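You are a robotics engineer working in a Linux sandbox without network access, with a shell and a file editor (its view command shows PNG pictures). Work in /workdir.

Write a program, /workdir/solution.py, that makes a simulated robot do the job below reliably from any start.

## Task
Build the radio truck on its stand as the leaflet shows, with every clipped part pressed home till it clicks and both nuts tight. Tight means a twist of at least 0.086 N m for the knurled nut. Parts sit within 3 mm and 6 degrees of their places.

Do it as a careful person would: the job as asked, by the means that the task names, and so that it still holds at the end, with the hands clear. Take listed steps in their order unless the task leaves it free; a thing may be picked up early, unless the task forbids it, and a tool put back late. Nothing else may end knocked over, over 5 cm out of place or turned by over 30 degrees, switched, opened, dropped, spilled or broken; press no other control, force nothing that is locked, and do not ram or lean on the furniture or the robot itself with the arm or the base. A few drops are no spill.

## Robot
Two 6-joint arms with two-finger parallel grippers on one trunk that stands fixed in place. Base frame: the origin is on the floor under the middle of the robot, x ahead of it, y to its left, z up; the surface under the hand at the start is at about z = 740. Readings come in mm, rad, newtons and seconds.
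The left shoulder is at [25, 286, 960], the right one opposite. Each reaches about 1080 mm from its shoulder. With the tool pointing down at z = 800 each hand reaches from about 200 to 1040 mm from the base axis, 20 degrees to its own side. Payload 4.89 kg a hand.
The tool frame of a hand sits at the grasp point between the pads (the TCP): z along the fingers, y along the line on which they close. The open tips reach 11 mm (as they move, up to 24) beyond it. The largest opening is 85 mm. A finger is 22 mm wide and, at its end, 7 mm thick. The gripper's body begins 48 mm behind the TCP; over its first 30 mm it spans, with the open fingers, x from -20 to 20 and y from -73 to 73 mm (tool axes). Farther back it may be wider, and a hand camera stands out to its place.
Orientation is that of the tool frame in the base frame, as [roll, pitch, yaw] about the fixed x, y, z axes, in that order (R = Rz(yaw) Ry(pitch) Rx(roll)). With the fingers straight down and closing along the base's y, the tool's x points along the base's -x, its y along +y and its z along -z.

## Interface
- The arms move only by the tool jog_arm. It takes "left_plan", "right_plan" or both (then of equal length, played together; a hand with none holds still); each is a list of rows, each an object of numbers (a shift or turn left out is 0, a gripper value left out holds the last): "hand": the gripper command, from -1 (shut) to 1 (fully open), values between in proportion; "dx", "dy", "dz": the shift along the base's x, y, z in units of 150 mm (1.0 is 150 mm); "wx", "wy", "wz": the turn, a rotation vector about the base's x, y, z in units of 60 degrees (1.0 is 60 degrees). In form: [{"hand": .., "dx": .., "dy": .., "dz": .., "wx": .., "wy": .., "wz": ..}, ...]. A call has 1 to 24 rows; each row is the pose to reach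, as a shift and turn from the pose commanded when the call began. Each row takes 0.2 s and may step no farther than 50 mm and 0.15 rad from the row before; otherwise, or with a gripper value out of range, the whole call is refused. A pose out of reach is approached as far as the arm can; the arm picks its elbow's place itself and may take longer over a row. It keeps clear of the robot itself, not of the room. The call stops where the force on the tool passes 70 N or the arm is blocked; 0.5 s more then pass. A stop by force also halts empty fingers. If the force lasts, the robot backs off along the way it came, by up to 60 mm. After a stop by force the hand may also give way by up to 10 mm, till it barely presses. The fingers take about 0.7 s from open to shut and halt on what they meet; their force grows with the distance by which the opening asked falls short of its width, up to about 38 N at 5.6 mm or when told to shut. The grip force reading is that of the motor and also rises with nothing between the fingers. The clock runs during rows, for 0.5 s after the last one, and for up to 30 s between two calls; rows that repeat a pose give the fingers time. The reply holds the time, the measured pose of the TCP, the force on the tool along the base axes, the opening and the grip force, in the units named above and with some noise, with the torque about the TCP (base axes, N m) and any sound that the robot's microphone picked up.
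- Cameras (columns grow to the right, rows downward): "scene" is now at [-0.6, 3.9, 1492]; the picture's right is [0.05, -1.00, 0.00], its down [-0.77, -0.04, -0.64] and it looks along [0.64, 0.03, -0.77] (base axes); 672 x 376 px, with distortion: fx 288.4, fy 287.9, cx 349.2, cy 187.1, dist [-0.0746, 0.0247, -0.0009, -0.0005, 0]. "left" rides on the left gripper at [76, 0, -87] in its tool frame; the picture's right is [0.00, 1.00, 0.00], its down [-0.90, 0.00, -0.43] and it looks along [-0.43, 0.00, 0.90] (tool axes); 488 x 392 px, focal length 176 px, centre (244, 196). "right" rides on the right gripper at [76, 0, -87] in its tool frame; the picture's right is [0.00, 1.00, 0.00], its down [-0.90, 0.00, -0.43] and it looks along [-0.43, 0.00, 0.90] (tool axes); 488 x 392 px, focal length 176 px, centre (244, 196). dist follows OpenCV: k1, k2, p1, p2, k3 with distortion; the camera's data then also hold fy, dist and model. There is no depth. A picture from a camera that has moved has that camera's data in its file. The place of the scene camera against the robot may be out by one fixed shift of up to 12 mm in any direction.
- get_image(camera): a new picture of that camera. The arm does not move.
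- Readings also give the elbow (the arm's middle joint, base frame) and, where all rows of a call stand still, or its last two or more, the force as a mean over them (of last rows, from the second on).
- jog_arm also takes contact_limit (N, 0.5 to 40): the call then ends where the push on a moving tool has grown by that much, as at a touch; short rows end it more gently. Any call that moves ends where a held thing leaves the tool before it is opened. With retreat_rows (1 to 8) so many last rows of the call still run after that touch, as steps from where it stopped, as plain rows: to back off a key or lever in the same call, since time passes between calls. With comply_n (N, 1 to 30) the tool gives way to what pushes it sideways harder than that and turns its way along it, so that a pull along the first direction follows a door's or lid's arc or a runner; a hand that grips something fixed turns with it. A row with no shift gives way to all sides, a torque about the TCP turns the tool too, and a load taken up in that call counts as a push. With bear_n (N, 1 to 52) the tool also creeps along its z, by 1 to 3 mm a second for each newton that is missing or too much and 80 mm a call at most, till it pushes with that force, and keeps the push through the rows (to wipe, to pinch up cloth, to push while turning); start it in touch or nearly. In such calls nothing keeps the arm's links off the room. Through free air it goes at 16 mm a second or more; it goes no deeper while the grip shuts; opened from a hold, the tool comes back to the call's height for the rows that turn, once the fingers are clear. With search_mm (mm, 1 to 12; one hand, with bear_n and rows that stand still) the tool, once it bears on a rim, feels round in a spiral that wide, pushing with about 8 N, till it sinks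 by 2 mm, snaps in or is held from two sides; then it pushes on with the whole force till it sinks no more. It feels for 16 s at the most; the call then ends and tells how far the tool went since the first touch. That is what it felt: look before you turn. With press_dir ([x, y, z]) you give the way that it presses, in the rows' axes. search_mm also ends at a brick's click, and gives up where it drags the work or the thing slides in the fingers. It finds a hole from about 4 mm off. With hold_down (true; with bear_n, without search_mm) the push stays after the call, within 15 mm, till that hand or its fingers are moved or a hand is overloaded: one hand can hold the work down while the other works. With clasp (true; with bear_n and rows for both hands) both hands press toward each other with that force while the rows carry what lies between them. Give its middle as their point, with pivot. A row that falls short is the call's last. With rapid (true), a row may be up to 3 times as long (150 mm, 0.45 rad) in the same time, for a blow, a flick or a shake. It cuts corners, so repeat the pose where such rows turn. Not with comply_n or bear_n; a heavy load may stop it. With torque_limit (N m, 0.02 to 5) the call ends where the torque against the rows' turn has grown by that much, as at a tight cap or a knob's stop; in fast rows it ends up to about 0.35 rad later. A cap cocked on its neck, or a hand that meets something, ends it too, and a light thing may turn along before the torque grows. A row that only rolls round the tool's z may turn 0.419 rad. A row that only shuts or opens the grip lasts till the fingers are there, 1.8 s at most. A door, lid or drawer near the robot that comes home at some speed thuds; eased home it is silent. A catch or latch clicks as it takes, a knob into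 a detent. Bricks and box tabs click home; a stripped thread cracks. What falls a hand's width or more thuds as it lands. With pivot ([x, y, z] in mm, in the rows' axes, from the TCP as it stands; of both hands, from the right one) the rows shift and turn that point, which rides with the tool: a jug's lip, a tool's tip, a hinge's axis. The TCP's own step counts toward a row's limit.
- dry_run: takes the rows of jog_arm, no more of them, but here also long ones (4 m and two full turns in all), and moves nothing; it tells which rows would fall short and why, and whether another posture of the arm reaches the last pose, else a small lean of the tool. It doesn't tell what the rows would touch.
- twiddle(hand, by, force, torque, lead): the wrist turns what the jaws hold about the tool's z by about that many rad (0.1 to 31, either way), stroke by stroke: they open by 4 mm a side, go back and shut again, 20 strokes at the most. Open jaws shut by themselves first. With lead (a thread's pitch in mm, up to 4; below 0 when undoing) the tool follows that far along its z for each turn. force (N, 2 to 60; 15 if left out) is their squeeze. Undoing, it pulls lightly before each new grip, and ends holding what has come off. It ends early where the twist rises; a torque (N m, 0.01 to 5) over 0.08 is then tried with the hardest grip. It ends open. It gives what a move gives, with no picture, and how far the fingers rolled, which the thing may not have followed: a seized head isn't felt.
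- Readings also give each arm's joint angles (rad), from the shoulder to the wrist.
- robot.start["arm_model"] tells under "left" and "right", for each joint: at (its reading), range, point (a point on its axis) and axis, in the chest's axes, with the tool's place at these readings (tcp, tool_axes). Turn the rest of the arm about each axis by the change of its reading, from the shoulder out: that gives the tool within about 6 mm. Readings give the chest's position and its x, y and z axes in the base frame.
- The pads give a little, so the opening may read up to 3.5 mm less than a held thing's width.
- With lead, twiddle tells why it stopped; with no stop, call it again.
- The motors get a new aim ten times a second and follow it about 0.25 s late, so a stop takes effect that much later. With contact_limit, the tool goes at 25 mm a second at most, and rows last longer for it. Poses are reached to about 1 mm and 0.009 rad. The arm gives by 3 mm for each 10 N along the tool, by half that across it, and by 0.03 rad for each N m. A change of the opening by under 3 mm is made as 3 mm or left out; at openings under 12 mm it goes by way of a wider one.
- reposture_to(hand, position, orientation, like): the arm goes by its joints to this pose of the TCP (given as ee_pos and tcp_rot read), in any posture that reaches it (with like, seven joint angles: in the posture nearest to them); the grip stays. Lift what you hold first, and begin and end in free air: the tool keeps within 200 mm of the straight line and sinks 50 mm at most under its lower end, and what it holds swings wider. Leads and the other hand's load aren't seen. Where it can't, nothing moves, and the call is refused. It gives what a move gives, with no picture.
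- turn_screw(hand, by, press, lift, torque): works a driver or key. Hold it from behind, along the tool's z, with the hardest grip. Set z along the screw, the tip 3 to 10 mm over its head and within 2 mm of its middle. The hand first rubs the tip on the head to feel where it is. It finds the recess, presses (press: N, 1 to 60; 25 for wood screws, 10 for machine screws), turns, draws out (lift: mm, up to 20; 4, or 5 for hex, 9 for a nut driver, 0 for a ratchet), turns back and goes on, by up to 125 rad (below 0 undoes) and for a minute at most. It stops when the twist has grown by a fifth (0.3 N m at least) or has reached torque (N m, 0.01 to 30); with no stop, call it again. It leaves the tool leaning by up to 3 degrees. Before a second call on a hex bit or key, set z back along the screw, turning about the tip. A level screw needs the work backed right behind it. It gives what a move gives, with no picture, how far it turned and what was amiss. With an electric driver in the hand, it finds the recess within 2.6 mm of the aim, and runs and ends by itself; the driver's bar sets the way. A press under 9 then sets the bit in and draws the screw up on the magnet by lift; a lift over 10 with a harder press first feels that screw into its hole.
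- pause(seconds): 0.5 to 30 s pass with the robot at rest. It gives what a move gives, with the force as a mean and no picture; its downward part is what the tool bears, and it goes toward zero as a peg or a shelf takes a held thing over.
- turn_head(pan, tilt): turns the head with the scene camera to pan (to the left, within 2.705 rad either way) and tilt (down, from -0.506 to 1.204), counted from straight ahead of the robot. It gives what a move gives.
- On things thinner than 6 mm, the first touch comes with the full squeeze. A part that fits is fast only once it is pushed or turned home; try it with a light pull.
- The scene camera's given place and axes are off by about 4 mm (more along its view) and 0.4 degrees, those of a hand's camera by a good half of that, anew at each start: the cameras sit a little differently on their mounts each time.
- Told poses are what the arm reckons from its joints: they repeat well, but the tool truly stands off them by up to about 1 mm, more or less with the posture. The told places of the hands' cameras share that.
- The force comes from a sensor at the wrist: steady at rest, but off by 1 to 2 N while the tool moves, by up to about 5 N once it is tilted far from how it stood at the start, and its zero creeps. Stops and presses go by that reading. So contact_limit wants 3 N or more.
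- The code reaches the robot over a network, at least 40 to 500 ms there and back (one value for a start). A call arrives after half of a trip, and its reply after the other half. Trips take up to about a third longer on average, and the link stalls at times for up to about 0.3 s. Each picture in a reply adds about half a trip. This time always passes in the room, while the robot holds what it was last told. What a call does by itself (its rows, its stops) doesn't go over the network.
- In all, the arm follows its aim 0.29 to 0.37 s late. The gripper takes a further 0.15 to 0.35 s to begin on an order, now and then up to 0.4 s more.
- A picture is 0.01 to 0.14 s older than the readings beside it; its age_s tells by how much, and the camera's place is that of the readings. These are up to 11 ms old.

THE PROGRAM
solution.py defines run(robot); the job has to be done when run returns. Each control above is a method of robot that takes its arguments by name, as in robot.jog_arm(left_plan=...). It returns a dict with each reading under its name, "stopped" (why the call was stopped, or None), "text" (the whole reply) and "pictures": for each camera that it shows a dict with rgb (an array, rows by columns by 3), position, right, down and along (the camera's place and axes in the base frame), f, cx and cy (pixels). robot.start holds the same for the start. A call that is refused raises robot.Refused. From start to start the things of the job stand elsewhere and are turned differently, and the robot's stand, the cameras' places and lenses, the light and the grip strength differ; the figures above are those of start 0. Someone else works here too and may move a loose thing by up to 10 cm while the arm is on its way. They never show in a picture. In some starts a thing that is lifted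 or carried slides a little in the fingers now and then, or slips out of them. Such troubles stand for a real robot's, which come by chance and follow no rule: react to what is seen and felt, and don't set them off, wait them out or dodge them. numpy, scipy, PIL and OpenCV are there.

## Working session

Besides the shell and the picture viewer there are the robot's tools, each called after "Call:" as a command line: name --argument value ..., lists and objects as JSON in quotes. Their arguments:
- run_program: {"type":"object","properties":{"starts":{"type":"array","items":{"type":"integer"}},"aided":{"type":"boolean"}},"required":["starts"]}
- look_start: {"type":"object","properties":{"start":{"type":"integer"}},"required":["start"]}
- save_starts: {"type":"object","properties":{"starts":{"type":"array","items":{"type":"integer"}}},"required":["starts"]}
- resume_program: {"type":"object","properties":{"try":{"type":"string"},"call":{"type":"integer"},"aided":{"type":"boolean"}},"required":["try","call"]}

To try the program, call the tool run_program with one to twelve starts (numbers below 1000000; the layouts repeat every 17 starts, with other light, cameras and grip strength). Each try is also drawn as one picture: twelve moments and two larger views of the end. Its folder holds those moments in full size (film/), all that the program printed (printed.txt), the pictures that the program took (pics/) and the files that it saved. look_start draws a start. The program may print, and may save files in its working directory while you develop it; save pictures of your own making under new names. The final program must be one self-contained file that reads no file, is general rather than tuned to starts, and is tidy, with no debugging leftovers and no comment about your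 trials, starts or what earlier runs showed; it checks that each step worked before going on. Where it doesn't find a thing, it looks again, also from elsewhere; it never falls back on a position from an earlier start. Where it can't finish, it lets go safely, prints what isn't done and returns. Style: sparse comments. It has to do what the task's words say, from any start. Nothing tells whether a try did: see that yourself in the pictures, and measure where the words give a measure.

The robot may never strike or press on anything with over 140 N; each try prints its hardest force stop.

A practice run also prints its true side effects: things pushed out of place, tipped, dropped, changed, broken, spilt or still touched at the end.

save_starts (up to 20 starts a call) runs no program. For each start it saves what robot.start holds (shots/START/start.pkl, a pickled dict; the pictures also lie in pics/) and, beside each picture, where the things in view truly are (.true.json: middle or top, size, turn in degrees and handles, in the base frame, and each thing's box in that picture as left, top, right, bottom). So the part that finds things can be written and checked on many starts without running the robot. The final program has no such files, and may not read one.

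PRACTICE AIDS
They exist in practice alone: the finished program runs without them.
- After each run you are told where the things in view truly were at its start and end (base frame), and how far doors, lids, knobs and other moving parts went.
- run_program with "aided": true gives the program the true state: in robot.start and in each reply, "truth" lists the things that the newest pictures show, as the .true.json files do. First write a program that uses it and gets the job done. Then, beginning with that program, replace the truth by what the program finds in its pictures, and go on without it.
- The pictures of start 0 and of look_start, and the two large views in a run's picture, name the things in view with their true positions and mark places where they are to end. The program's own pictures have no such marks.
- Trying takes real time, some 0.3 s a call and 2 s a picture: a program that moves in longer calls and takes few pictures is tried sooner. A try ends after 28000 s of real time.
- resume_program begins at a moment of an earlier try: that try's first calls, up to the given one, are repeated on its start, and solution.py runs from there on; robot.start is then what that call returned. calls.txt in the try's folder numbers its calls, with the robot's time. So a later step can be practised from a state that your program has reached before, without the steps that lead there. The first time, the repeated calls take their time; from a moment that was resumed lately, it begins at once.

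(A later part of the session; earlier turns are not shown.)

```bash
cd /workdir; cat src/j_build.py src/z_run.py
```

```text
# ---------------------------------------------------------------- handling

SLIDES = [np.array([x, 0, z, 0, pitch, 0]) for x in (0, -4, 4) for z in (0, -4, 4, 8) for pitch in (0, -0.2, 0.2)]


class HeldFast(Trouble):
    """The given part does not come off the truck."""


def sag(thing):
    """How far a part can slide down and still hang in the fingers, beyond what the usual margins allow for."""
    return 100 * (thing.kind == 'aerial')


def under_fingers(tool, opening):
    """What the fingertips have met, as an obstacle."""
    tip = finger_tip(opening)
    return Solid([box(11, sided((opening / 2, opening / 2 + 7), side), (tip, tip + 3), ANY) for side in BOTH]), tool


class Handler(Looker):
    def pick(self, thing, plan):
        scene, arm, grasp = self.scene, plan.arm, plan.grasp
        tool = plan.start @ grasp.tool
        self.travel(arm, tool @ shift(z=-40), plan.opening)
        view = arm.look()
        fit = refine(thing.solid, thing.place, [view], (1.5, 1.5, 0.4, 0.005, 0.005, 0.02), (4, 3, 2, 2, 1.5), scene.round_about(thing))
        note('hover', view.index, difference(fit.place, thing.place) * [1, 1, 1, 57, 57, 57], f's{fit.support:.2f} l{fit.length:.0f}', np.round(agreement(thing.solid, fit.place, [view]), 2))
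        thing.examined = False
        if fit.length > 12 and (fit.support < 0.35 - 0.05 * thing.misses or distance(fit.place, thing.place) > 3):
            thing.misses += 1
            raise Trouble(f'the {thing.kind} has been moved')
        tool = pose(fit.place[:3, 3] - thing.place[:3, 3]) @ tool
        arm.settle(tool @ shift(z=-36))
        unloaded = arm.force[2]
        arm.move(tool, rest=1, contact_limit=6)
        if distance(arm.tool, tool) > 3:
            thing.bumps.append(under_fingers(arm.tool, plan.opening))
            arm.move(arm.aim @ shift(z=-30))
            raise Trouble(f'the fingers met something on the way to the {thing.kind}')
        short = apply(inverse(arm.tool), tool[:3, 3]) * (1, 0, 1)
        arm.grip(0)
        note('gripped', arm.opening, grasp.width, short, arm.force)
        if not -min(4.5, 0.3 * grasp.width) < arm.opening - grasp.width < 2.5:
            thing.bumps.append(under_fingers(arm.tool @ shift(z=-2), plan.opening))
            self.release(arm, plan.opening)
            raise Trouble(f'the fingers did not close on the {thing.kind}')
        if scene.on_truck(thing) and (arm.move(shift(z=6) @ tool, rest=5, contact_limit=7) or arm.force[2] < unloaded - 2.4):
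            note('fast', unloaded, arm.force)
            arm.move(tool, contact_limit=7)
            self.release(arm, plan.opening)
            raise HeldFast(thing)
        arm.load, thing.bumps = Load(thing, pose(short) @ inverse(grasp.tool), grasp.width), []
        scene.loose.remove(thing)
        arm.rise(25 + sag(thing))

    def release(self, arm, opening=None):
        load, arm.load = arm.load, None
        arm.grip(opening or loosened(load.width))
        arm.rise(45)

    def carry(self, arm, goal):
        """Brings the held part to a pose, high enough that it clears everything even if it slides down."""
        tool, height = goal @ inverse(arm.load.held), sag(arm.load.thing)
        self.travel(arm, shift(z=height) @ tool)
        if height and arm.move(tool, rest=2, contact_limit=4):
            raise Trouble('the load has met something')

    def sight_load(self, arm, view):
        """Finds where the held part now sits between the pads; it slides downward more readily than aside."""
        thing, held, _ = arm.load

        def merit(fit):
            moved = difference(fit.place, view.tool @ held)
            return fit.support + 0.3 * np.subtract(*agreement(thing.solid, fit.place, [view])) - 0.015 * np.linalg.norm(moved * (3, 3, 1, 20, 20, 20))

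        fits = [refine(thing.solid, view.tool @ nudged(held, slide), [view], (1.5, 0.3, 1.5, 0.02, 0.04, 0.02), (4, 3, 2, 2, 1.5), frame=view.tool[:3, :3])
                for slide in SLIDES]
        best = max(fits, key=lambda fit: merit(fit) + (0.05 + 4 / fit.length) * (fit is fits[0]))
        note('held', view.index, thing.kind, difference(inverse(view.tool) @ best.place, held) * [1, 1, 1, 57, 57, 57], f's{best.support:.2f} l{best.length:.0f}', np.round(agreement(thing.solid, best.place, [view]), 2), 'first' if best is fits[0] else 'SLID', f'{max(map(merit, fits)) - merit(fits[0]):.2f}')
        arm.load = arm.load._replace(held=inverse(view.tool) @ best.place)

    def put_down(self, arm, end):
        thing = arm.load.thing
        self.carry(arm, shift(z=25) @ end)
        self.sight_load(arm, arm.look())
        goal = end @ inverse(arm.load.held)
        arm.settle(shift(z=20) @ goal)
        arm.move(shift(z=-0.5) @ goal, contact_limit=4)
        note('put', fmt(inverse(self.scene.room) @ end), difference(arm.tool, goal)[:3], arm.force)
        self.release(arm)
        thing.place = end
        self.scene.loose.append(thing)

    def let_down(self, arm, thing):
        """Lowers a part that hangs from the fingers in an unknown way till it touches open ground."""
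        scene = self.scene
        arm.move(at_height(arm.aim, scene.table + 250))
        for ends in free_spots(scene, thing, KINDS[thing.kind].ups[0]):
            tool = pose(apply(ends[0], thing.solid.middle) + 25 * EZ, swing(arm.aim[:3, 2], -EZ) @ arm.aim[:3, :3])
            if self.can_stand(arm, tool):
                self.go(arm, at_height(tool, scene.table + 250))
                arm.move(tool, contact_limit=3)
                return self.release(arm, loosened(arm.opening, 25))

    def lay_open(self, thing):
        """Lays a thing in the open and more nearly upright; if it is hemmed in, one of its neighbours instead."""
        scene = self.scene
        spaces = {other: gap(thing.solid, thing.place, other.solid, other.place, 70) for other in scene.loose if other is not thing and other.kind != 'aerial'}
        for one in [thing] + sorted((other for other in spaces if spaces[other] < 70), key=spaces.get):
            if not self.examine(one):
                return self.survey()
            if plan := plan_put_down(self.arms, scene, one):
                note('-- lay open', one.kind, plan.arm.name, fmt(plan.grasp.tool), plan.grasp.width, round(plan.cost, 1))
                self.pick(one, plan)
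                return self.put_down(plan.arm, plan.end)
            one.bumps = []
        thing.examined = False
        raise Trouble(f'there is no room to take the {thing.kind}')

    def free_hands(self):
        """Lifts the hands clear and lays down what they hold."""
        scene = self.scene
        scene.busy_hand = []
        for arm in sorted(self.arms, key=lambda arm: bool(arm.load or arm.lost)):
            if arm.aim[2, 3] < scene.table + 150:
                arm.rise(35)
            if arm.load and (end := resting_place(arm, scene)) is not None:
                self.put_down(arm, end)
            if thing := arm.lost or (arm.load and arm.load.thing):
                scene.fallen.add(thing.kind)
                scene.stale = True
                arm.grip(0)
                if arm.opening > 1.5:
                    self.let_down(arm, thing)
                arm.lost = arm.load = None


# ---------------------------------------------------------------- building

# A nut runs down so many mm in so many rad; it is turned in strokes (rad) up to a twist (N m) well above what counts as tight.
THREAD, NUT_TURN, STROKE, TIGHT = 4.4, 38, 2.6, 0.125


class Builder(Handler):
    def sight_truck(self, view, screens=()):
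        scene = self.scene
        fit = refine(scene.assembly(), scene.truck, [view], (2, 2, 0.3, 0.001, 0.001, 0.02), (5, 3, 2, 2, 1.5), screens)
        note('truck', difference(fit.place, scene.truck) * [1, 1, 1, 57, 57, 57], f's{fit.support:.2f} l{fit.length:.0f}')
        if fit.support < 0.25:
            scene.stale = True
            raise Trouble('the truck is not where it was')
        if fit.support > 0.35:
            scene.truck = fit.place

    def push(self, arm, forces):
        """Presses ever harder till a clip snaps; tells whether one did."""
        for force in forces:
            if 'snap' not in self.sounds:
                arm.bear(force)
                note('  borne', force, fmt(inverse(self.scene.truck) @ arm.tool), arm.force)
        arm.bear(2)
        return 'snap' in self.sounds

    def insert(self, arm, step, end):
        """Lowers the held part into its seat; tells whether it went in."""
        goal = self.scene.truck @ end @ inverse(arm.load.held)
        arm.settle(shift(z=step.entry + 2) @ goal)
        arm.bear(6, rest=6 + step.entry // 3)
        note('touch', difference(arm.tool, goal)[:3], arm.force)
        if arm.tool[2, 3] - goal[2, 3] > step.catch and 'snap' not in self.sounds:
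            arm.bear(8, search_mm=3)
            note('SEARCHED', difference(arm.tool, goal)[:3], arm.force)
        entered = arm.tool[2, 3] - goal[2, 3] <= step.catch
        return self.push(arm, range(11, step.force + 1, 3) if entered else ()) or entered

    def press_home(self, thing):
        """Presses a fitted part from above with the shut fingertips; tells whether it snapped in."""
        scene = self.scene
        place = scene.truck @ thing.place
        summit = apply(place, EZ * (200 - thing.solid.cast(200 * EZ, -EZ[None])[0][0]))
        stances = [(arm, upright(summit + (finger_tip(0) + 2) * EZ, yaw)) for arm in self.arms for yaw in range(0, 360, 30)]
        costs = [stance_cost(arm, tool, 0, 0, scene, scene.obstacles(), EZ) + distance(arm.aim, tool) / 100 for arm, tool in stances]
        if thing.kind == 'aerial' or not np.isfinite(min(costs)):
            return False
        arm, tool = stances[np.argmin(costs)]
        self.travel(arm, shift(z=35) @ tool, 0)
        arm.settle(shift(z=10) @ tool)
        arm.move(shift(z=-8) @ tool, contact_limit=4)
        note('fingertips', difference(arm.tool, tool)[:3] + (0, 0, 2), arm.force)
        snapped = self.push(arm, range(12, 41, 4))
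        arm.rise(40)
        return snapped

    def tighten(self, nut):
        """Runs a nut down its stud till the twist rises as soon as it is turned; tells whether it is tight.

        The open fingers would brush the nut's neighbours, so they go back above them, stroke by stroke.
        """
        scene = self.scene
        centre = apply(scene.truck, nut.place[:3, 3])
        others = [(solid, place) for solid, place in scene.obstacles() if np.linalg.norm(place[:3, 3] - centre) > 1]
        arm = min(self.arms, key=lambda arm: np.linalg.norm(arm.aim[:3, 3] - centre))
        tools = [upright(centre + (finger_tip(15.6) - 1) * EZ, yaw) for yaw in range(0, 360, 10)]
        tools = [tool for tool in tools if (joints := arm.solve(tool)) is not None and abs(joints[5] + STROKE / 2) < 1.5]
        if not tools:
            raise Trouble('the nut is out of reach')
        tool = max(tools, key=lambda tool: min(clearance(gripper(25), tool @ turn(EZ, yaw), others) for yaw in (0, np.degrees(STROKE))))
        self.travel(arm, shift(z=35) @ tool, 24)
        rolled = 0.0
        for _ in range(round(2 * NUT_TURN / STROKE)):
            arm.move(shift(z=7) @ tool, 24)
            arm.move(tool, rest=1, contact_limit=5)
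            stroke = abs(arm.ask('twiddle', hand=arm.name, by=STROKE, force=15, torque=TIGHT, lead=0.05)['fingers rolled'])
            note('twiddled', stroke, fmt(inverse(scene.truck) @ arm.tool), arm.opening, arm.force) if stroke < 2.5 or abs(arm.opening - 24.7) > 1.5 else 0
            tight, rolled, arm.aim = 'torque' in (arm.stopped or '') and stroke < 0.3, rolled + stroke, arm.tool
            arm.move(shift(z=7) @ arm.aim)
            if tight or arm.opening < 8:
                break
        note('rolled', round(rolled, 1))
        arm.rise(35)
        if tight and rolled < 0.7 * NUT_TURN and not self.is_seated(nut):
            raise Stuck('a nut jams on its stud')
        return tight

    def hold_down(self, arm):
        """The other hand bears on the body, opposite the aerial's socket, so that it cannot rock and lever off its stoppers."""
        scene, helper = self.scene, self.other(arm)
        point = apply(scene.truck, np.array([-55, -28, DECK + 6]))
        scene.busy_hand = [(gripper(13), arm.aim), (arm.load.thing.solid, arm.aim @ arm.load.held)]
        lean = pose(point) @ turn(scene.truck[:3, 1], -20 * np.sign(scene.truck[:3, 0] @ (arm.tool[:3, 3] - point)))
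        tools = [lean @ upright(finger_tip(0) * EZ, yaw) for yaw in range(0, 360, 30)]
        tool = min(tools, key=lambda tool: stance_cost(helper, tool, 0, 0, scene, scene.obstacles(), EZ))
        self.go(helper, shift(z=15) @ tool, 0, 1)
        scene.busy_hand = []
        helper.move(shift(z=-12) @ tool, contact_limit=3)
        helper.bear(7, hold_down=True)
        note('holding', fmt(inverse(scene.truck) @ helper.tool), helper.force)

    def mount(self, step, thing, plan):
        """Takes a part, sets it into its seat and lets it go."""
        scene, arm = self.scene, plan.arm
        seat = inverse(scene.truck) @ plan.end
        end = shift(z=THREAD * (step.kind == 'nut')) @ seat
        note('-- mount', step.kind, arm.name, fmt(plan.grasp.tool), plan.grasp.width, round(plan.cost, 1))
        self.pick(thing, plan)
        self.carry(arm, scene.truck @ shift(z=step.entry + 10) @ end)
        if step.kind == 'aerial':
            self.hold_down(arm)
        self.sounds.discard('snap')
        for _ in range(3):
            view = arm.look()
            self.sight_load(arm, view)
            self.sight_truck(view, [(thing.solid, view.tool @ arm.load.held)])
            if self.insert(arm, step, end):
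                break
            arm.move(scene.truck @ shift(z=step.entry + 10) @ end @ inverse(arm.load.held), rest=2)
        else:
            raise Trouble(f'the {step.kind} does not go into its seat')
        self.release(arm)
        thing.place = seat
        scene.fitted[step] = thing
        if step.kind == 'aerial':
            self.other(arm).rise(40)

    def is_seated(self, thing):
        """Whether a fitted part is seen in its place: from where the hand is, or else from all round."""
        scene = self.scene
        place = scene.truck @ thing.place
        screens = [(solid, other) for solid, other in scene.built() if not np.allclose(other, place)]
        views = [min(self.arms, key=lambda arm: distance(arm.aim, place)).look()]
        for again in (False, True):
            views = again and self.close_views(Thing(thing.kind, place)) or views
            fit = refine(thing.solid, place, views, (3, 3, 3 if again else 1, 0.05, 0.05, 0.05), screens=screens)
            error = difference(fit.place, place)
            note('seated', thing.kind, views[0].index, error * [1, 1, 1, 57, 57, 57], f's{fit.support:.2f} l{fit.length:.0f}', self.sounds)
            if fit.length > 15 and fit.support > 0.45 - 0.1 * again and np.linalg.norm(error[:3]) < 2.8 and np.linalg.norm(error[3:]) < 0.09:
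                return True
        return False

    def secure(self, step, trust_touch):
        """Presses or screws a seated part home; tells whether it is as it should be."""
        thing = self.scene.fitted[step]
        if step.force:
            return 'snap' in self.sounds or self.press_home(thing)
        return self.tighten(thing) if step.kind == 'nut' else trust_touch or self.is_seated(thing)

    def take_off(self, step):
        """Lays a part that did not go home down again. One that looks the same upside down is tried the other way up."""
        scene = self.scene
        thing = scene.fitted.pop(step)
        note('!! TAKE OFF', thing.kind)
        thing.place, thing.examined = scene.truck @ thing.place, thing.kind == 'nut'
        if thing.kind in ('bumper', 'lamp bar'):
            thing.place, thing.turns = thing.place @ turn(EX, 180), thing.turns[thing.turns[:, 2, 2] > 0]
        scene.loose.append(thing)
        scene.fallen.add(thing.kind)
        self.lay_open(thing)

    def bring(self, step):
        """Mounts a step's part, or does the next thing that makes this possible."""
        scene = self.scene
        if scene.stale:
            self.survey()
        if cluttering := in_the_way(step, scene):
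            return self.lay_open(cluttering[0])
        thing = self.locate(step.kind)
        if plan := plan_move(self.arms, scene, thing, seatings(step, scene), True):
            return self.mount(step, thing, plan)
        self.lay_open(thing)

    def mend(self):
        """After a clip has popped: parts that have left their places are fitted anew, and the stoppers pressed again."""
        scene = self.scene
        for step, thing in list(scene.fitted.items()):
            if step.force and step.seat[2, 3] > DECK - 5:
                if not self.is_seated(thing):
                    del scene.fitted[step]
                    scene.fallen.add(step.kind)
                    scene.stale = True
                elif step.kind == 'stopper':
                    self.sounds.discard('snap')
                    self.press_home(thing)

    def fit(self, step):
        scene, troubled, removals = self.scene, False, 0
        for attempt in range(24):
            for arm in self.arms if attempt % 6 == 0 else ():
                arm.balked = []
            try:
                if troubled:
                    self.free_hands()
                troubled = False
                if step not in scene.fitted:
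                    self.bring(step)
                elif self.secure(step, removals > 1):
                    return
                else:
                    removals += 1
                    self.take_off(step)
            except HeldFast as fast:
                thing = fast.args[0]
                if thing.kind == step.kind and distance(thing.place, scene.truck @ step.seat) < 5:
                    scene.loose.remove(thing)
                    scene.fitted[step] = Thing(step.kind, step.seat)
                    self.sounds.add('snap')
            except Trouble as trouble:
                note('!! TROUBLE', trouble)
                troubled = True
        scene.fitted.pop(step, None)
        raise Stuck(f'the {step.kind} could not be fitted')

    def get_bearings(self):
        for _ in range(4):
            if not self.surveys:
                with contextlib.suppress(Trouble):
                    self.scene = Scene(self.find_truck())
                    self.survey()
        if not self.surveys:
            raise Stuck('the truck and its parts could not be surveyed')

    def undone(self):
        return [step for step in STEPS if not self.scene or step not in self.scene.fitted]

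    def build(self):
        self.get_bearings()
        for _ in range(len(STEPS) + 6):
            for step in self.undone()[:1]:
                checkpoint(self, STEPS.index(step))
                self.fit(step)
                if 'pop' in self.sounds:
                    self.sounds.discard('pop')
                    with contextlib.suppress(Trouble):
                        self.mend()

    def withdraw(self):
        """Lays down what the hands still hold and takes them well away from the truck."""
        for _ in range(3 * bool(self.scene)):
            with contextlib.suppress(Trouble):
                self.free_hands()
                for arm in self.arms:
                    self.park(arm)
                return


def run(robot):
    builder = Builder(robot)
    try:
        builder.build()
    except Stuck as reason:
        print(f'Stopped: {reason}.')
    finally:
        builder.withdraw()
        undone = [step.kind for step in builder.undone()]
        print(f'Not fitted: {", ".join(undone)}.' if undone else 'The truck is built.')
```

```bash
cd /workdir; cat src/g_find.py src/h_grasp.py
```

```text
# ---------------------------------------------------------------- finding the loose parts

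CUBE = Rotation.create_group('O').as_matrix()
SLANTS = [unit(np.array(v, float)) for v in itertools.product((-1, 0, 1), repeat=3) if any(v)]
Finding = collections.namedtuple('Finding', 'place support length match merit')


def normalised(kind, place):
    """Of the poses in which a part looks the same, the most upright."""
    if kind in ('motor', 'geared axle', 'plain axle') and angle(abs(place[:3, 1]), EZ) > 5:
        x = unit(np.cross(place[:3, 1], EZ))
        return pose(place[:3, 3], np.c_[x, place[:3, 1], np.cross(x, place[:3, 1])])
    return max(place @ KINDS[kind].turns, key=lambda same: round(same[2, 2], 3))


def find_leaflet(scene, views):
    near = [view for x in (-210, 210) for view in nearest_views(views, apply(scene.room, np.array([x, 190, TABLE])), 3)]
    fits = [refine(LEAFLET, scene.room @ shift(x, y), near, (15, 15, 0.3, 0.001, 0.001, 0.02), (6, 5, 4, 3, 2)) for x in range(-48, 49, 12) for y in (185, 197)]
    best = max(fits, key=lambda fit: fit.support)
    if best.support > 0.55:
        foot = apply(inverse(scene.room) @ best.place, np.array([(-214.0, -6, 0), (214, -6, 0)]))
        scene.walls = room_solid(foot[:, 0], foot[:, 1].min())
    note('leaflet', fmt(inverse(scene.room) @ best.place), best.support)


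def bench_grid(scene, extent):
    """Points over the bench, and which of them a loose part may cover. The extent goes from 0 to 2."""
    local = np.stack(np.meshgrid(np.arange(-592.0, (480, 480, 700)[extent], 3), np.arange((-285.0, -345, -385)[extent], 340, 3), [TABLE + 8.0]), -1)[:, :, 0]
    flat = local.reshape(-1, 3)
    allowed = (scene.walls.depth(flat) > 0) & (NEIGHBOURS.depth(flat) > 0)
    return apply(scene.room, local), allowed.reshape(local.shape[:2])


def candidates(kind, count, scene, views, extent, known):
    """Places where a part of this kind may lie, likeliest first; those known from before count double."""
    solid, found = SOLIDS[kind], []
    grid, allowed = bench_grid(scene, extent)
    grounds = [(scene.floor, allowed & (abs(apply(inverse(scene.board), grid)[..., :2]) > (138, 34)).any(-1), 1)]
    if kind in scene.fallen:
        grounds.append((scene.deck(), scene.over_truck(grid), 2.5))
    for (floor, where, lean), (colour, side) in itertools.product(grounds, zip(KINDS[kind].colours, np.sort(solid.high - solid.low)[::2])):
        size = min(np.ptp(solid.skin[0][solid.skin[2] == colour], axis=0).min().clip(11), 30)
        grid[..., 2] = floor(grid) + min(side, 60) - min(size, side) / 2
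        for point in blobs(colour, grid, views, size, count + 6, where):
            if near := nearest_views(views, point, 4):
                score, place = search(solid, colour, KINDS[kind].ups, point, near, floor, 3000 if kind == 'aerial' else 500, lean)[0]
                thing = Thing(kind, normalised(kind, place))
                found.append((score * (1 - 2 * agreement(solid, place, near)[1]) * 0.3 ** scene.doubts(thing) * (1 + any(thing.resembles(other) for other in known)), thing))
    distinct = []
    for merit, thing in sorted(found, key=lambda entry: -entry[0]):
        if merit > 0 and scene.walls.depth(apply(inverse(scene.room), thing.middle[None] + 10 * EZ))[0] > 0 and all(np.linalg.norm(thing.middle - other.middle) > solid.radius for other in distinct):
            distinct.append(thing)
    return distinct


def take_stock(scene, views, extent):
    """Finds the parts that are not yet fitted, large ones first, so that small ones are not mistaken for pieces of them."""
    wanted, known = scene.wanted(), scene.loose
    standing = Thing('aerial', scene.board @ AERIAL_HOLDER)
    seen = refine(standing.solid, standing.place, nearest_views(views, standing.middle, 5), (2, 2, 1, 0.02, 0.02, 0.01), (3, 2, 1.5))
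    note('standing aerial', round(seen.support, 2))
    scene.loose = [standing] if wanted['aerial'] and seen.support > 0.3 + 0.1 * scene.doubts(standing) else []
    wanted['aerial'] -= len(scene.loose)
    for view in views:
        for solid, place in scene.built() + [(thing.solid, thing.place) for thing in scene.loose]:
            view.explain(solid, place)
    for kind in KINDS:
        for thing in candidates(kind, wanted[kind], scene, views, extent, known)[:wanted[kind]] if wanted[kind] else ():
            scene.loose.append(thing)
            for view in views:
                view.explain(thing.solid, thing.place)


def laid_flat(thing, scene):
    """The pose with a face or a round side on the floor, if the thing is close to that."""
    solid, place = thing.solid, thing.place
    sides = np.vstack([np.eye(3), -np.eye(3)]) @ place[:3, :3].T
    if thing.kind in ('nut', 'stopper'):
        sides = np.vstack([sides[2::3], unit(EZ - place[2, 2] * place[:3, 2])])
    up = sides[sides[:, 2].argmax()]
    flat = pose(thing.middle, swing(up, EZ) @ place[:3, :3]) @ pose(-solid.middle)
    drop = apply(flat, solid.corners)[:, 2].min() - scene.floor(thing.middle)
    return shift(z=-drop) @ flat if angle(up, EZ) < 5 + 200 / solid.radius and abs(drop) < 5 else None


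def rested(thing, scene, views, screens):
    """The pose refined by its edges, and whether the part lies flat, which is then a further hint."""
    solid = thing.solid
    free = refine(solid, thing.place, views, (4, 4, 4, 0.15, 0.15, 0.3), screens=screens)
    for place in (free.place, thing.place):
        flat = laid_flat(Thing(thing.kind, normalised(thing.kind, place)), scene)
        if flat is not None:
            level = refine(solid, flat, views, (4, 4, 0.4, 0.002, 0.002, 0.3), screens=screens)
            if level.support > free.support - 0.02 - 1 / solid.radius:
                return level, True
    return free._replace(place=normalised(thing.kind, free.place)), False


def look_alikes(solid, place):
    """The poses in which the solid fills about the same box."""
    size = solid.high - solid.low
    return [place @ pose(solid.middle, axes) @ pose(-solid.middle) for axes in CUBE if abs(abs(axes) @ size - size).max() < 3.3]


def alike(kind, first, second):
    middle = SOLIDS[kind].middle
    nearest = np.einsum('ij,hij->h', first[:3, :3], (second @ KINDS[kind].turns)[:, :3, :3]).max()
    return nearest > 1 + 2 * np.cos(0.2) and np.linalg.norm(apply(first, middle) - apply(second, middle)) < 2.5


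def identify(thing, scene, views, instead=None):
    """Tells from close views which way up and round the part lies, or how one of another kind would lie in its place."""
    screens, floor = scene.round_about(thing), scene.deck() if scene.on_truck(thing) else scene.floor
    if instead:
        thing = Thing(instead, thing.place @ pose(thing.solid.middle - SOLIDS[instead].middle))
    solid, kind, tried, findings = thing.solid, KINDS[thing.kind], [], []

    def consider(places, anyway=False):
        for place in places:
            if anyway or not any(alike(thing.kind, place, other) for other in tried):
                fit, flat = rested(Thing(thing.kind, place), scene, views, screens)
                tried.extend([place, fit.place])
                match = np.subtract(*agreement(solid, fit.place, views))
                merit = 0.3 * match + 0.2 * holes_seen(solid, fit.place, views, 0.05 if thing.kind == 'receiver' else 0.15) + flat / solid.radius
                findings.append(Finding(*fit, match, merit))
        length = np.mean([found.length for found in findings])
        return max(findings, key=lambda found: (found.support - 0.35) * found.length / length + found.merit)

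    best = consider([thing.place])
    point = apply(thing.place, 20 * EZ) if thing.kind == 'aerial' else thing.middle
    for ups, tries, lean in ((kind.ups, 1000, 1), (SLANTS, 150, 2)):
        guesses = search(solid, kind.colours[0], ups, point, views, floor, tries, lean)
        best = consider([place for score, place in guesses[:5] if score > 0.7 * guesses[0][0]])
        best = consider(look_alikes(solid, best.place))
    for _ in range(6):
        best = consider([nudged(best.place, RANDOM.normal(size=6) * (1.2, 1.2, 1.2, 0.07, 0.07, 0.03))], True)
    return best


def convincing(thing, found, scene):
    """A place that stays the likeliest after more and more surveys is judged more leniently."""
    doubts = scene.doubts(thing)
    fitted = any(step.kind == thing.kind and distance(scene.truck @ step.seat, found.place) < 5 for step in scene.fitted)
    coloured = found.match > 0.15 - 0.07 * doubts or found.support > 0.6 or thing.kind == 'aerial'
    return not fitted and coloured and found.support > 0.45 - 0.04 * doubts - 0.25 * max(0, found.match - 0.4)


def outdone(thing, found, scene, views):
    """Whether a part of another kind, as large or larger and of the same colour, fits the views of this place better."""
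    middle = apply(found.place, thing.solid.middle)[None]
    for kind in scene.wanted() if found.support < 0.7 else ():
        if kind not in (thing.kind, 'aerial') and KINDS[kind].colours == KINDS[thing.kind].colours and 0.9 * thing.solid.radius < SOLIDS[kind].radius:
            rival = identify(thing, scene, views, kind)
            note('rival', kind, f's{rival.support:.2f} m{rival.match:.2f} l{rival.length:.0f}', round(SOLIDS[kind].depth(apply(inverse(rival.place), middle))[0], 1))
            if rival.support > found.support + 0.08 and rival.match > found.match - 0.1 and SOLIDS[kind].depth(apply(inverse(rival.place), middle))[0] < 2:
                return True
    return False


# ---------------------------------------------------------------- choosing a grasp

# The tool's pose counts from the part.
Grasp = collections.namedtuple('Grasp', 'tool width cost seats')
Plan = collections.namedtuple('Plan', 'arm grasp start end opening cost')
OFFSETS = list(itertools.product((0, 2, 4), np.arange(-7.5, 8, 2.5)))


def loosened(width, by=4.5):
    return min(max(width + by, 12.5), WIDEST)


@functools.cache
def grasps(kind):
    found = []
    for axis, width, point, depth, cost in KINDS[kind].pinches:
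        for side, degrees, (less, slide) in itertools.product(BOTH, np.arange(0, 360, 7.5), OFFSETS):
            along = rotation(np.radians(degrees) * axis) @ (EX if axis[2] else -EZ)
            axes = np.c_[np.cross(side * axis, along), side * axis, along]
            tool = pose(point + axes @ (slide, 0, depth - less - finger_tip(width)), axes)
            found.append(Grasp(tool, width, cost + 0.4 * less + 0.2 * abs(slide) + 0.02 * slide ** 2, not cost))
    return found


@functools.cache
def hold_cost(kind, index):
    """What speaks against a grasp by itself: pads that hardly meet the part, or a hand that meets it elsewhere."""
    tool, width = grasps(kind)[index][:2]
    pad = np.stack(np.meshgrid(np.arange(-10, 10.1), [width / 2 - 0.7], finger_tip(width) - np.arange(1, 30)), -1).reshape(-1, 3)
    area = min((SOLIDS[kind].depth(apply(tool, pad * (1, side, 1))) < 0).sum() for side in BOTH)
    return 30 / area if area >= 8 and gap(gripper(round(width + 3)), tool, SOLIDS[kind], np.eye(4)) > 0.5 else np.inf


@functools.cache
def hand_points(opening):
    hand = gripper(opening)
    return np.vstack([hand.probes[hand.probes[:, 2] > -12][::2], hand.corners[ConvexHull(hand.corners).vertices]])


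def above(height, tools, opening):
    """For many poses of the tool at once, how far the hand stays above a relief."""
    points = hand_points(round(opening)) @ tools[:, :3, :3].transpose(0, 2, 1) + tools[:, None, :3, 3]
    return (points[..., 2] - height(points)).min(1)


def reaches(arm, tool, scene, retreat):
    return not arm.shuns(tool) and all(arm_clearance(arm, pose(away) @ tool, scene) > 0 for away in (0 * EZ, 45 * retreat, 45 * retreat + 45 * EZ))


def stance_cost(arm, tool, width, opening, scene, obstacles, retreat):
    """What speaks against gripping here and leaving along the retreat; infinite where the hand does not fit."""
    room = 5.0
    for back, spread in ((0, opening), (0, width), (12, opening), (30, opening), (55, opening)):
        room = clearance(gripper(round(spread)), pose(back * retreat) @ tool, obstacles, room)
        if room < 0.4:
            return np.inf
    return 2.5 / room + 0.1 * arm.solve(tool)[5] ** 2 if reaches(arm, tool, scene, retreat) else np.inf


def propped(solid, end, grasp):
    """A resting pose, tipped up on an edge so that the hand leans less; let go, the part falls back flat."""
    along, corners, middle = (end @ grasp.tool)[:3, 2], apply(end, solid.corners), apply(end, solid.middle)
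    lowest, ahead = corners[:, 2].min(), unit(along * (1, 1, 0))
    footing = ((corners[corners[:, 2] < lowest + 0.5] - middle) @ ahead).max()
    tip = max(0, min(angle(along, -EZ) - 35, 0.45 * np.degrees(np.arctan2(footing, middle[2] - lowest))))
    tipped = pose(middle) @ turn(np.cross(EZ, ahead), tip) @ pose(-middle) @ end
    return shift(z=lowest - apply(tipped, solid.corners)[:, 2].min()) @ tipped


def best_end(arm, thing, grasp, scene, obstacles, ends, height, fall):
    """The cheapest of some end poses, and its cost. With a fall, the part may be let go from a little above them."""
    ends = np.array([propped(thing.solid, end, grasp) for end in ends]) if fall else ends
    tools = ends @ grasp.tool
    room = above(height, tools, loosened(grasp.width))
    lifts = (1 - room).clip(0, fall)
    costs = [(stance_cost(arm, shift(z=lift) @ tool, grasp.width, loosened(grasp.width), scene, obstacles, EZ) + 0.4 * lift + RANDOM.uniform(0, fall / 5),
              shift(z=lift) @ end) for end, tool, lift, free in zip(ends, tools, lifts, room + lifts > 0) if free and tool[2, 2] < -0.55]
    return min([(np.inf, None)] + costs, key=lambda entry: entry[0])


def plan_move(arms, scene, thing, ends, seating, skew=0):
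    """The best way to take a thing and to bring it to one of these poses at one place; None where there is none.

    With a skew, the hand leans toward the truck by so many degrees more than the thing, which follows as the jaws shut.
    """
    obstacles, kind = scene.obstacles(thing), thing.kind
    most_tilt, tilt_cost, fall = (56 if kind == 'aerial' else 26, 0.125, 0) if seating else (72, 0.04, 5)
    here, there = scene.relief(obstacles + thing.bumps, thing.middle), scene.relief(obstacles, apply(ends[0], thing.solid.middle))
    tools, widths, costs, seats = (np.array(column) for column in zip(*grasps(kind)))
    inward = turn(unit(np.cross(EZ, scene.truck[:3, 3] - thing.middle)), skew)
    starts = pose(thing.middle) @ inward @ pose(-thing.middle) @ thing.place @ thing.turns
    first, last = (np.degrees(np.arccos((-places[:, 2, :3] @ tools[:, :3, 2].T).clip(-1, 1))) for places in (starts, ends[:1]))
    costs = np.where((first < 58) & (last < most_tilt) & (seats | (not seating)), costs + (first / 25) ** 2 + tilt_cost * last, np.inf)
    order = np.argsort(costs, None)[:np.isfinite(costs).sum()]

    def options():
        for chunk in range(0, len(order), 400):
            which, index = np.unravel_index(order[chunk:chunk + 400], costs.shape)
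            free = np.zeros(len(index), bool)
            for width in set(widths[index]):
                same = widths[index] == width
                free[same] = above(here, starts[which[same]] @ tools[index[same]], loosened(width, 7)) > 0.3
            yield from ((costs[i, j], i, j) for i, j in zip(which[free], index[free]) if np.isfinite(hold_cost(kind, j)))

    @functools.cache
    def within_reach(arm, which, index):
        tool = starts[which] @ tools[index]
        return reaches(arm, tool, scene, -tool[:3, 2])

    ending = functools.cache(lambda arm, index: best_end(arm, thing, grasps(kind)[index], scene, obstacles, ends, there, fall))
    best, weighed = Plan(None, None, None, None, None, np.inf), 0
    for cost, which, index in options():
        if cost + 1.3 > best.cost or weighed > (150 if best.arm else 1000):
            break
        grasp = grasps(kind)[index]
        tool = starts[which] @ grasp.tool
        for arm in arms:
            total = cost + hold_cost(kind, index) + max(0, arm.side * (scene.truck[1, 3] - thing.middle[1])) / 100
            if total + 1 < best.cost and within_reach(arm, which, index - index % len(OFFSETS) + len(OFFSETS) // 2):
                weighed += 1
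                for opening, price in ((loosened(grasp.width, 14), 0), (loosened(grasp.width, 7), 1.5)):
                    if total + price + 1 < best.cost and gap(gripper(round(opening)), tool, thing.solid, thing.place) > 1:
                        taking = total + price + stance_cost(arm, tool, grasp.width, opening, scene, obstacles + thing.bumps, -tool[:3, 2])
                        if taking + 0.5 < best.cost:
                            leaving, end = ending(arm, index)
                            best = min(best, Plan(arm, grasp, starts[which], end, opening, taking + leaving), key=lambda plan: plan.cost)
    return best if best.arm else None


def seatings(step, scene):
    """The poses in which a part is in its seat."""
    same = [same for same in KINDS[step.kind].turns if same[2, 2] > 0.999]
    return scene.truck @ step.seat @ np.array(same[::1 + len(same) // 24])


def free_spots(scene, thing, up):
    """Open places on level ground, best first: for each, the poses there in which the thing has this side up."""
    corner, cell = np.array([-540, -270]), 3
    free = np.zeros((150, 340), np.uint8)
    free[1:-1, 1:-1] = 1
    cv2.rectangle(free, *((BOARD_SPAN - corner) // cell).tolist(), 0)
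    outlines = [points for points, _ in FIXTURES.pieces[1:] + [box(165, 85, 1, ANY)]]
    outlines += [apply(inverse(scene.board) @ other.place, other.solid.corners) for other in scene.loose if other is not thing]
    for points in outlines:
        cv2.fillConvexPoly(free, cv2.convexHull(((points[:, :2] - corner) / cell).astype(np.int32)), 0)
    room = cv2.distanceTransform(free, cv2.DIST_L2, 5) * cell
    spots = np.stack(np.meshgrid(np.arange(-480, 430, 12), np.arange(-210, 150, 12)), -1).reshape(-1, 2)
    lying = np.array([turn(EZ, yaw) @ pose(axes=swing(up, EZ)) @ pose(-thing.solid.middle) for yaw in range(0, 360, 30)])

    def room_at(points):
        cells = ((points - corner) / cell).astype(int).clip(0, np.array(free.shape[::-1]) - 1)
        return room[cells[..., 1], cells[..., 0]]

    margins = np.array([room_at(spots[:, None] + apply(place, thing.solid.skin[0][:150])[:, :2]).min(1) for place in lying])
    away = np.linalg.norm(spots - apply(inverse(scene.board), thing.middle)[:2], axis=1)
    outlying = 0.05 * (abs(spots[:, 0]) - 330).clip(0) + 0.1 * (540 - scene.board[0, 3] - spots[:, 1]).clip(0)
    merits = np.where(margins.max(0) > 10, np.minimum(margins.max(0), 50) - 0.04 * away - outlying, -np.inf)
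    while np.isfinite(merits.max()):
        best = merits.argmax()
        base = apply(scene.board, np.r_[spots[best], 0])
        base[2] = scene.floor(base) - apply(lying[0], thing.solid.corners)[:, 2].min()
        yield pose(base, scene.board[:3, :3]) @ lying[margins[:, best] > max(10, 0.5 * min(margins[:, best].max(), 50))]
        merits[np.linalg.norm(spots - spots[best], axis=1) < 120] = -np.inf


def plan_put_down(arms, scene, thing):
    """A way to lay a thing in the open, as nearly upright as it can be turned in one go."""
    now = uprightness(thing)
    for skew, up in itertools.product((0, 14), sorted(KINDS[thing.kind].ups, key=lambda up: (-round(up[2], 2), -up @ thing.place[2, :3]))):
        for ends in itertools.islice(free_spots(scene, thing, up), 2 if up[2] > now - 0.3 else 0):
            if plan := plan_move(arms, scene, thing, ends, False, skew):
                return plan
    return None


def in_the_way(step, scene):
    """The loose things that lie on the truck, or that a part which juts out over the chassis would cover or hem in."""
    solid, seat = SOLIDS[step.kind], scene.truck @ step.seat
    return [thing for thing in scene.loose if thing.kind != step.kind and (scene.on_truck(thing) or solid.high[1] > 36 and any(
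        gap(thing.solid, shift(z=lift) @ thing.place, solid, seat, 30) < (28 if thing.solid.radius < 60 else 5) for lift in (0, 20, 40, 60)))]


def resting_place(arm, scene):
    """Where the thing in a hand can be laid down as it is held; None where there is no such place."""
    thing, held, width = arm.load
    thing.place, grasp = arm.aim @ held, Grasp(inverse(held), width, 0, False)
    obstacles = scene.obstacles()
    ups = [min(KINDS[thing.kind].turns[:, :3, :3] @ up, key=grasp.tool[:3, 2].dot) for up in KINDS[thing.kind].ups]
    for fall, up in itertools.product((5, 20), sorted(ups, key=grasp.tool[:3, 2].dot)):
        for ends in itertools.islice(free_spots(scene, thing, up), 4):
            _, end = best_end(arm, thing, grasp, scene, obstacles, ends, scene.relief(obstacles, apply(ends[0], thing.solid.middle)), fall)
            if end is not None:
                return end
    return None
```

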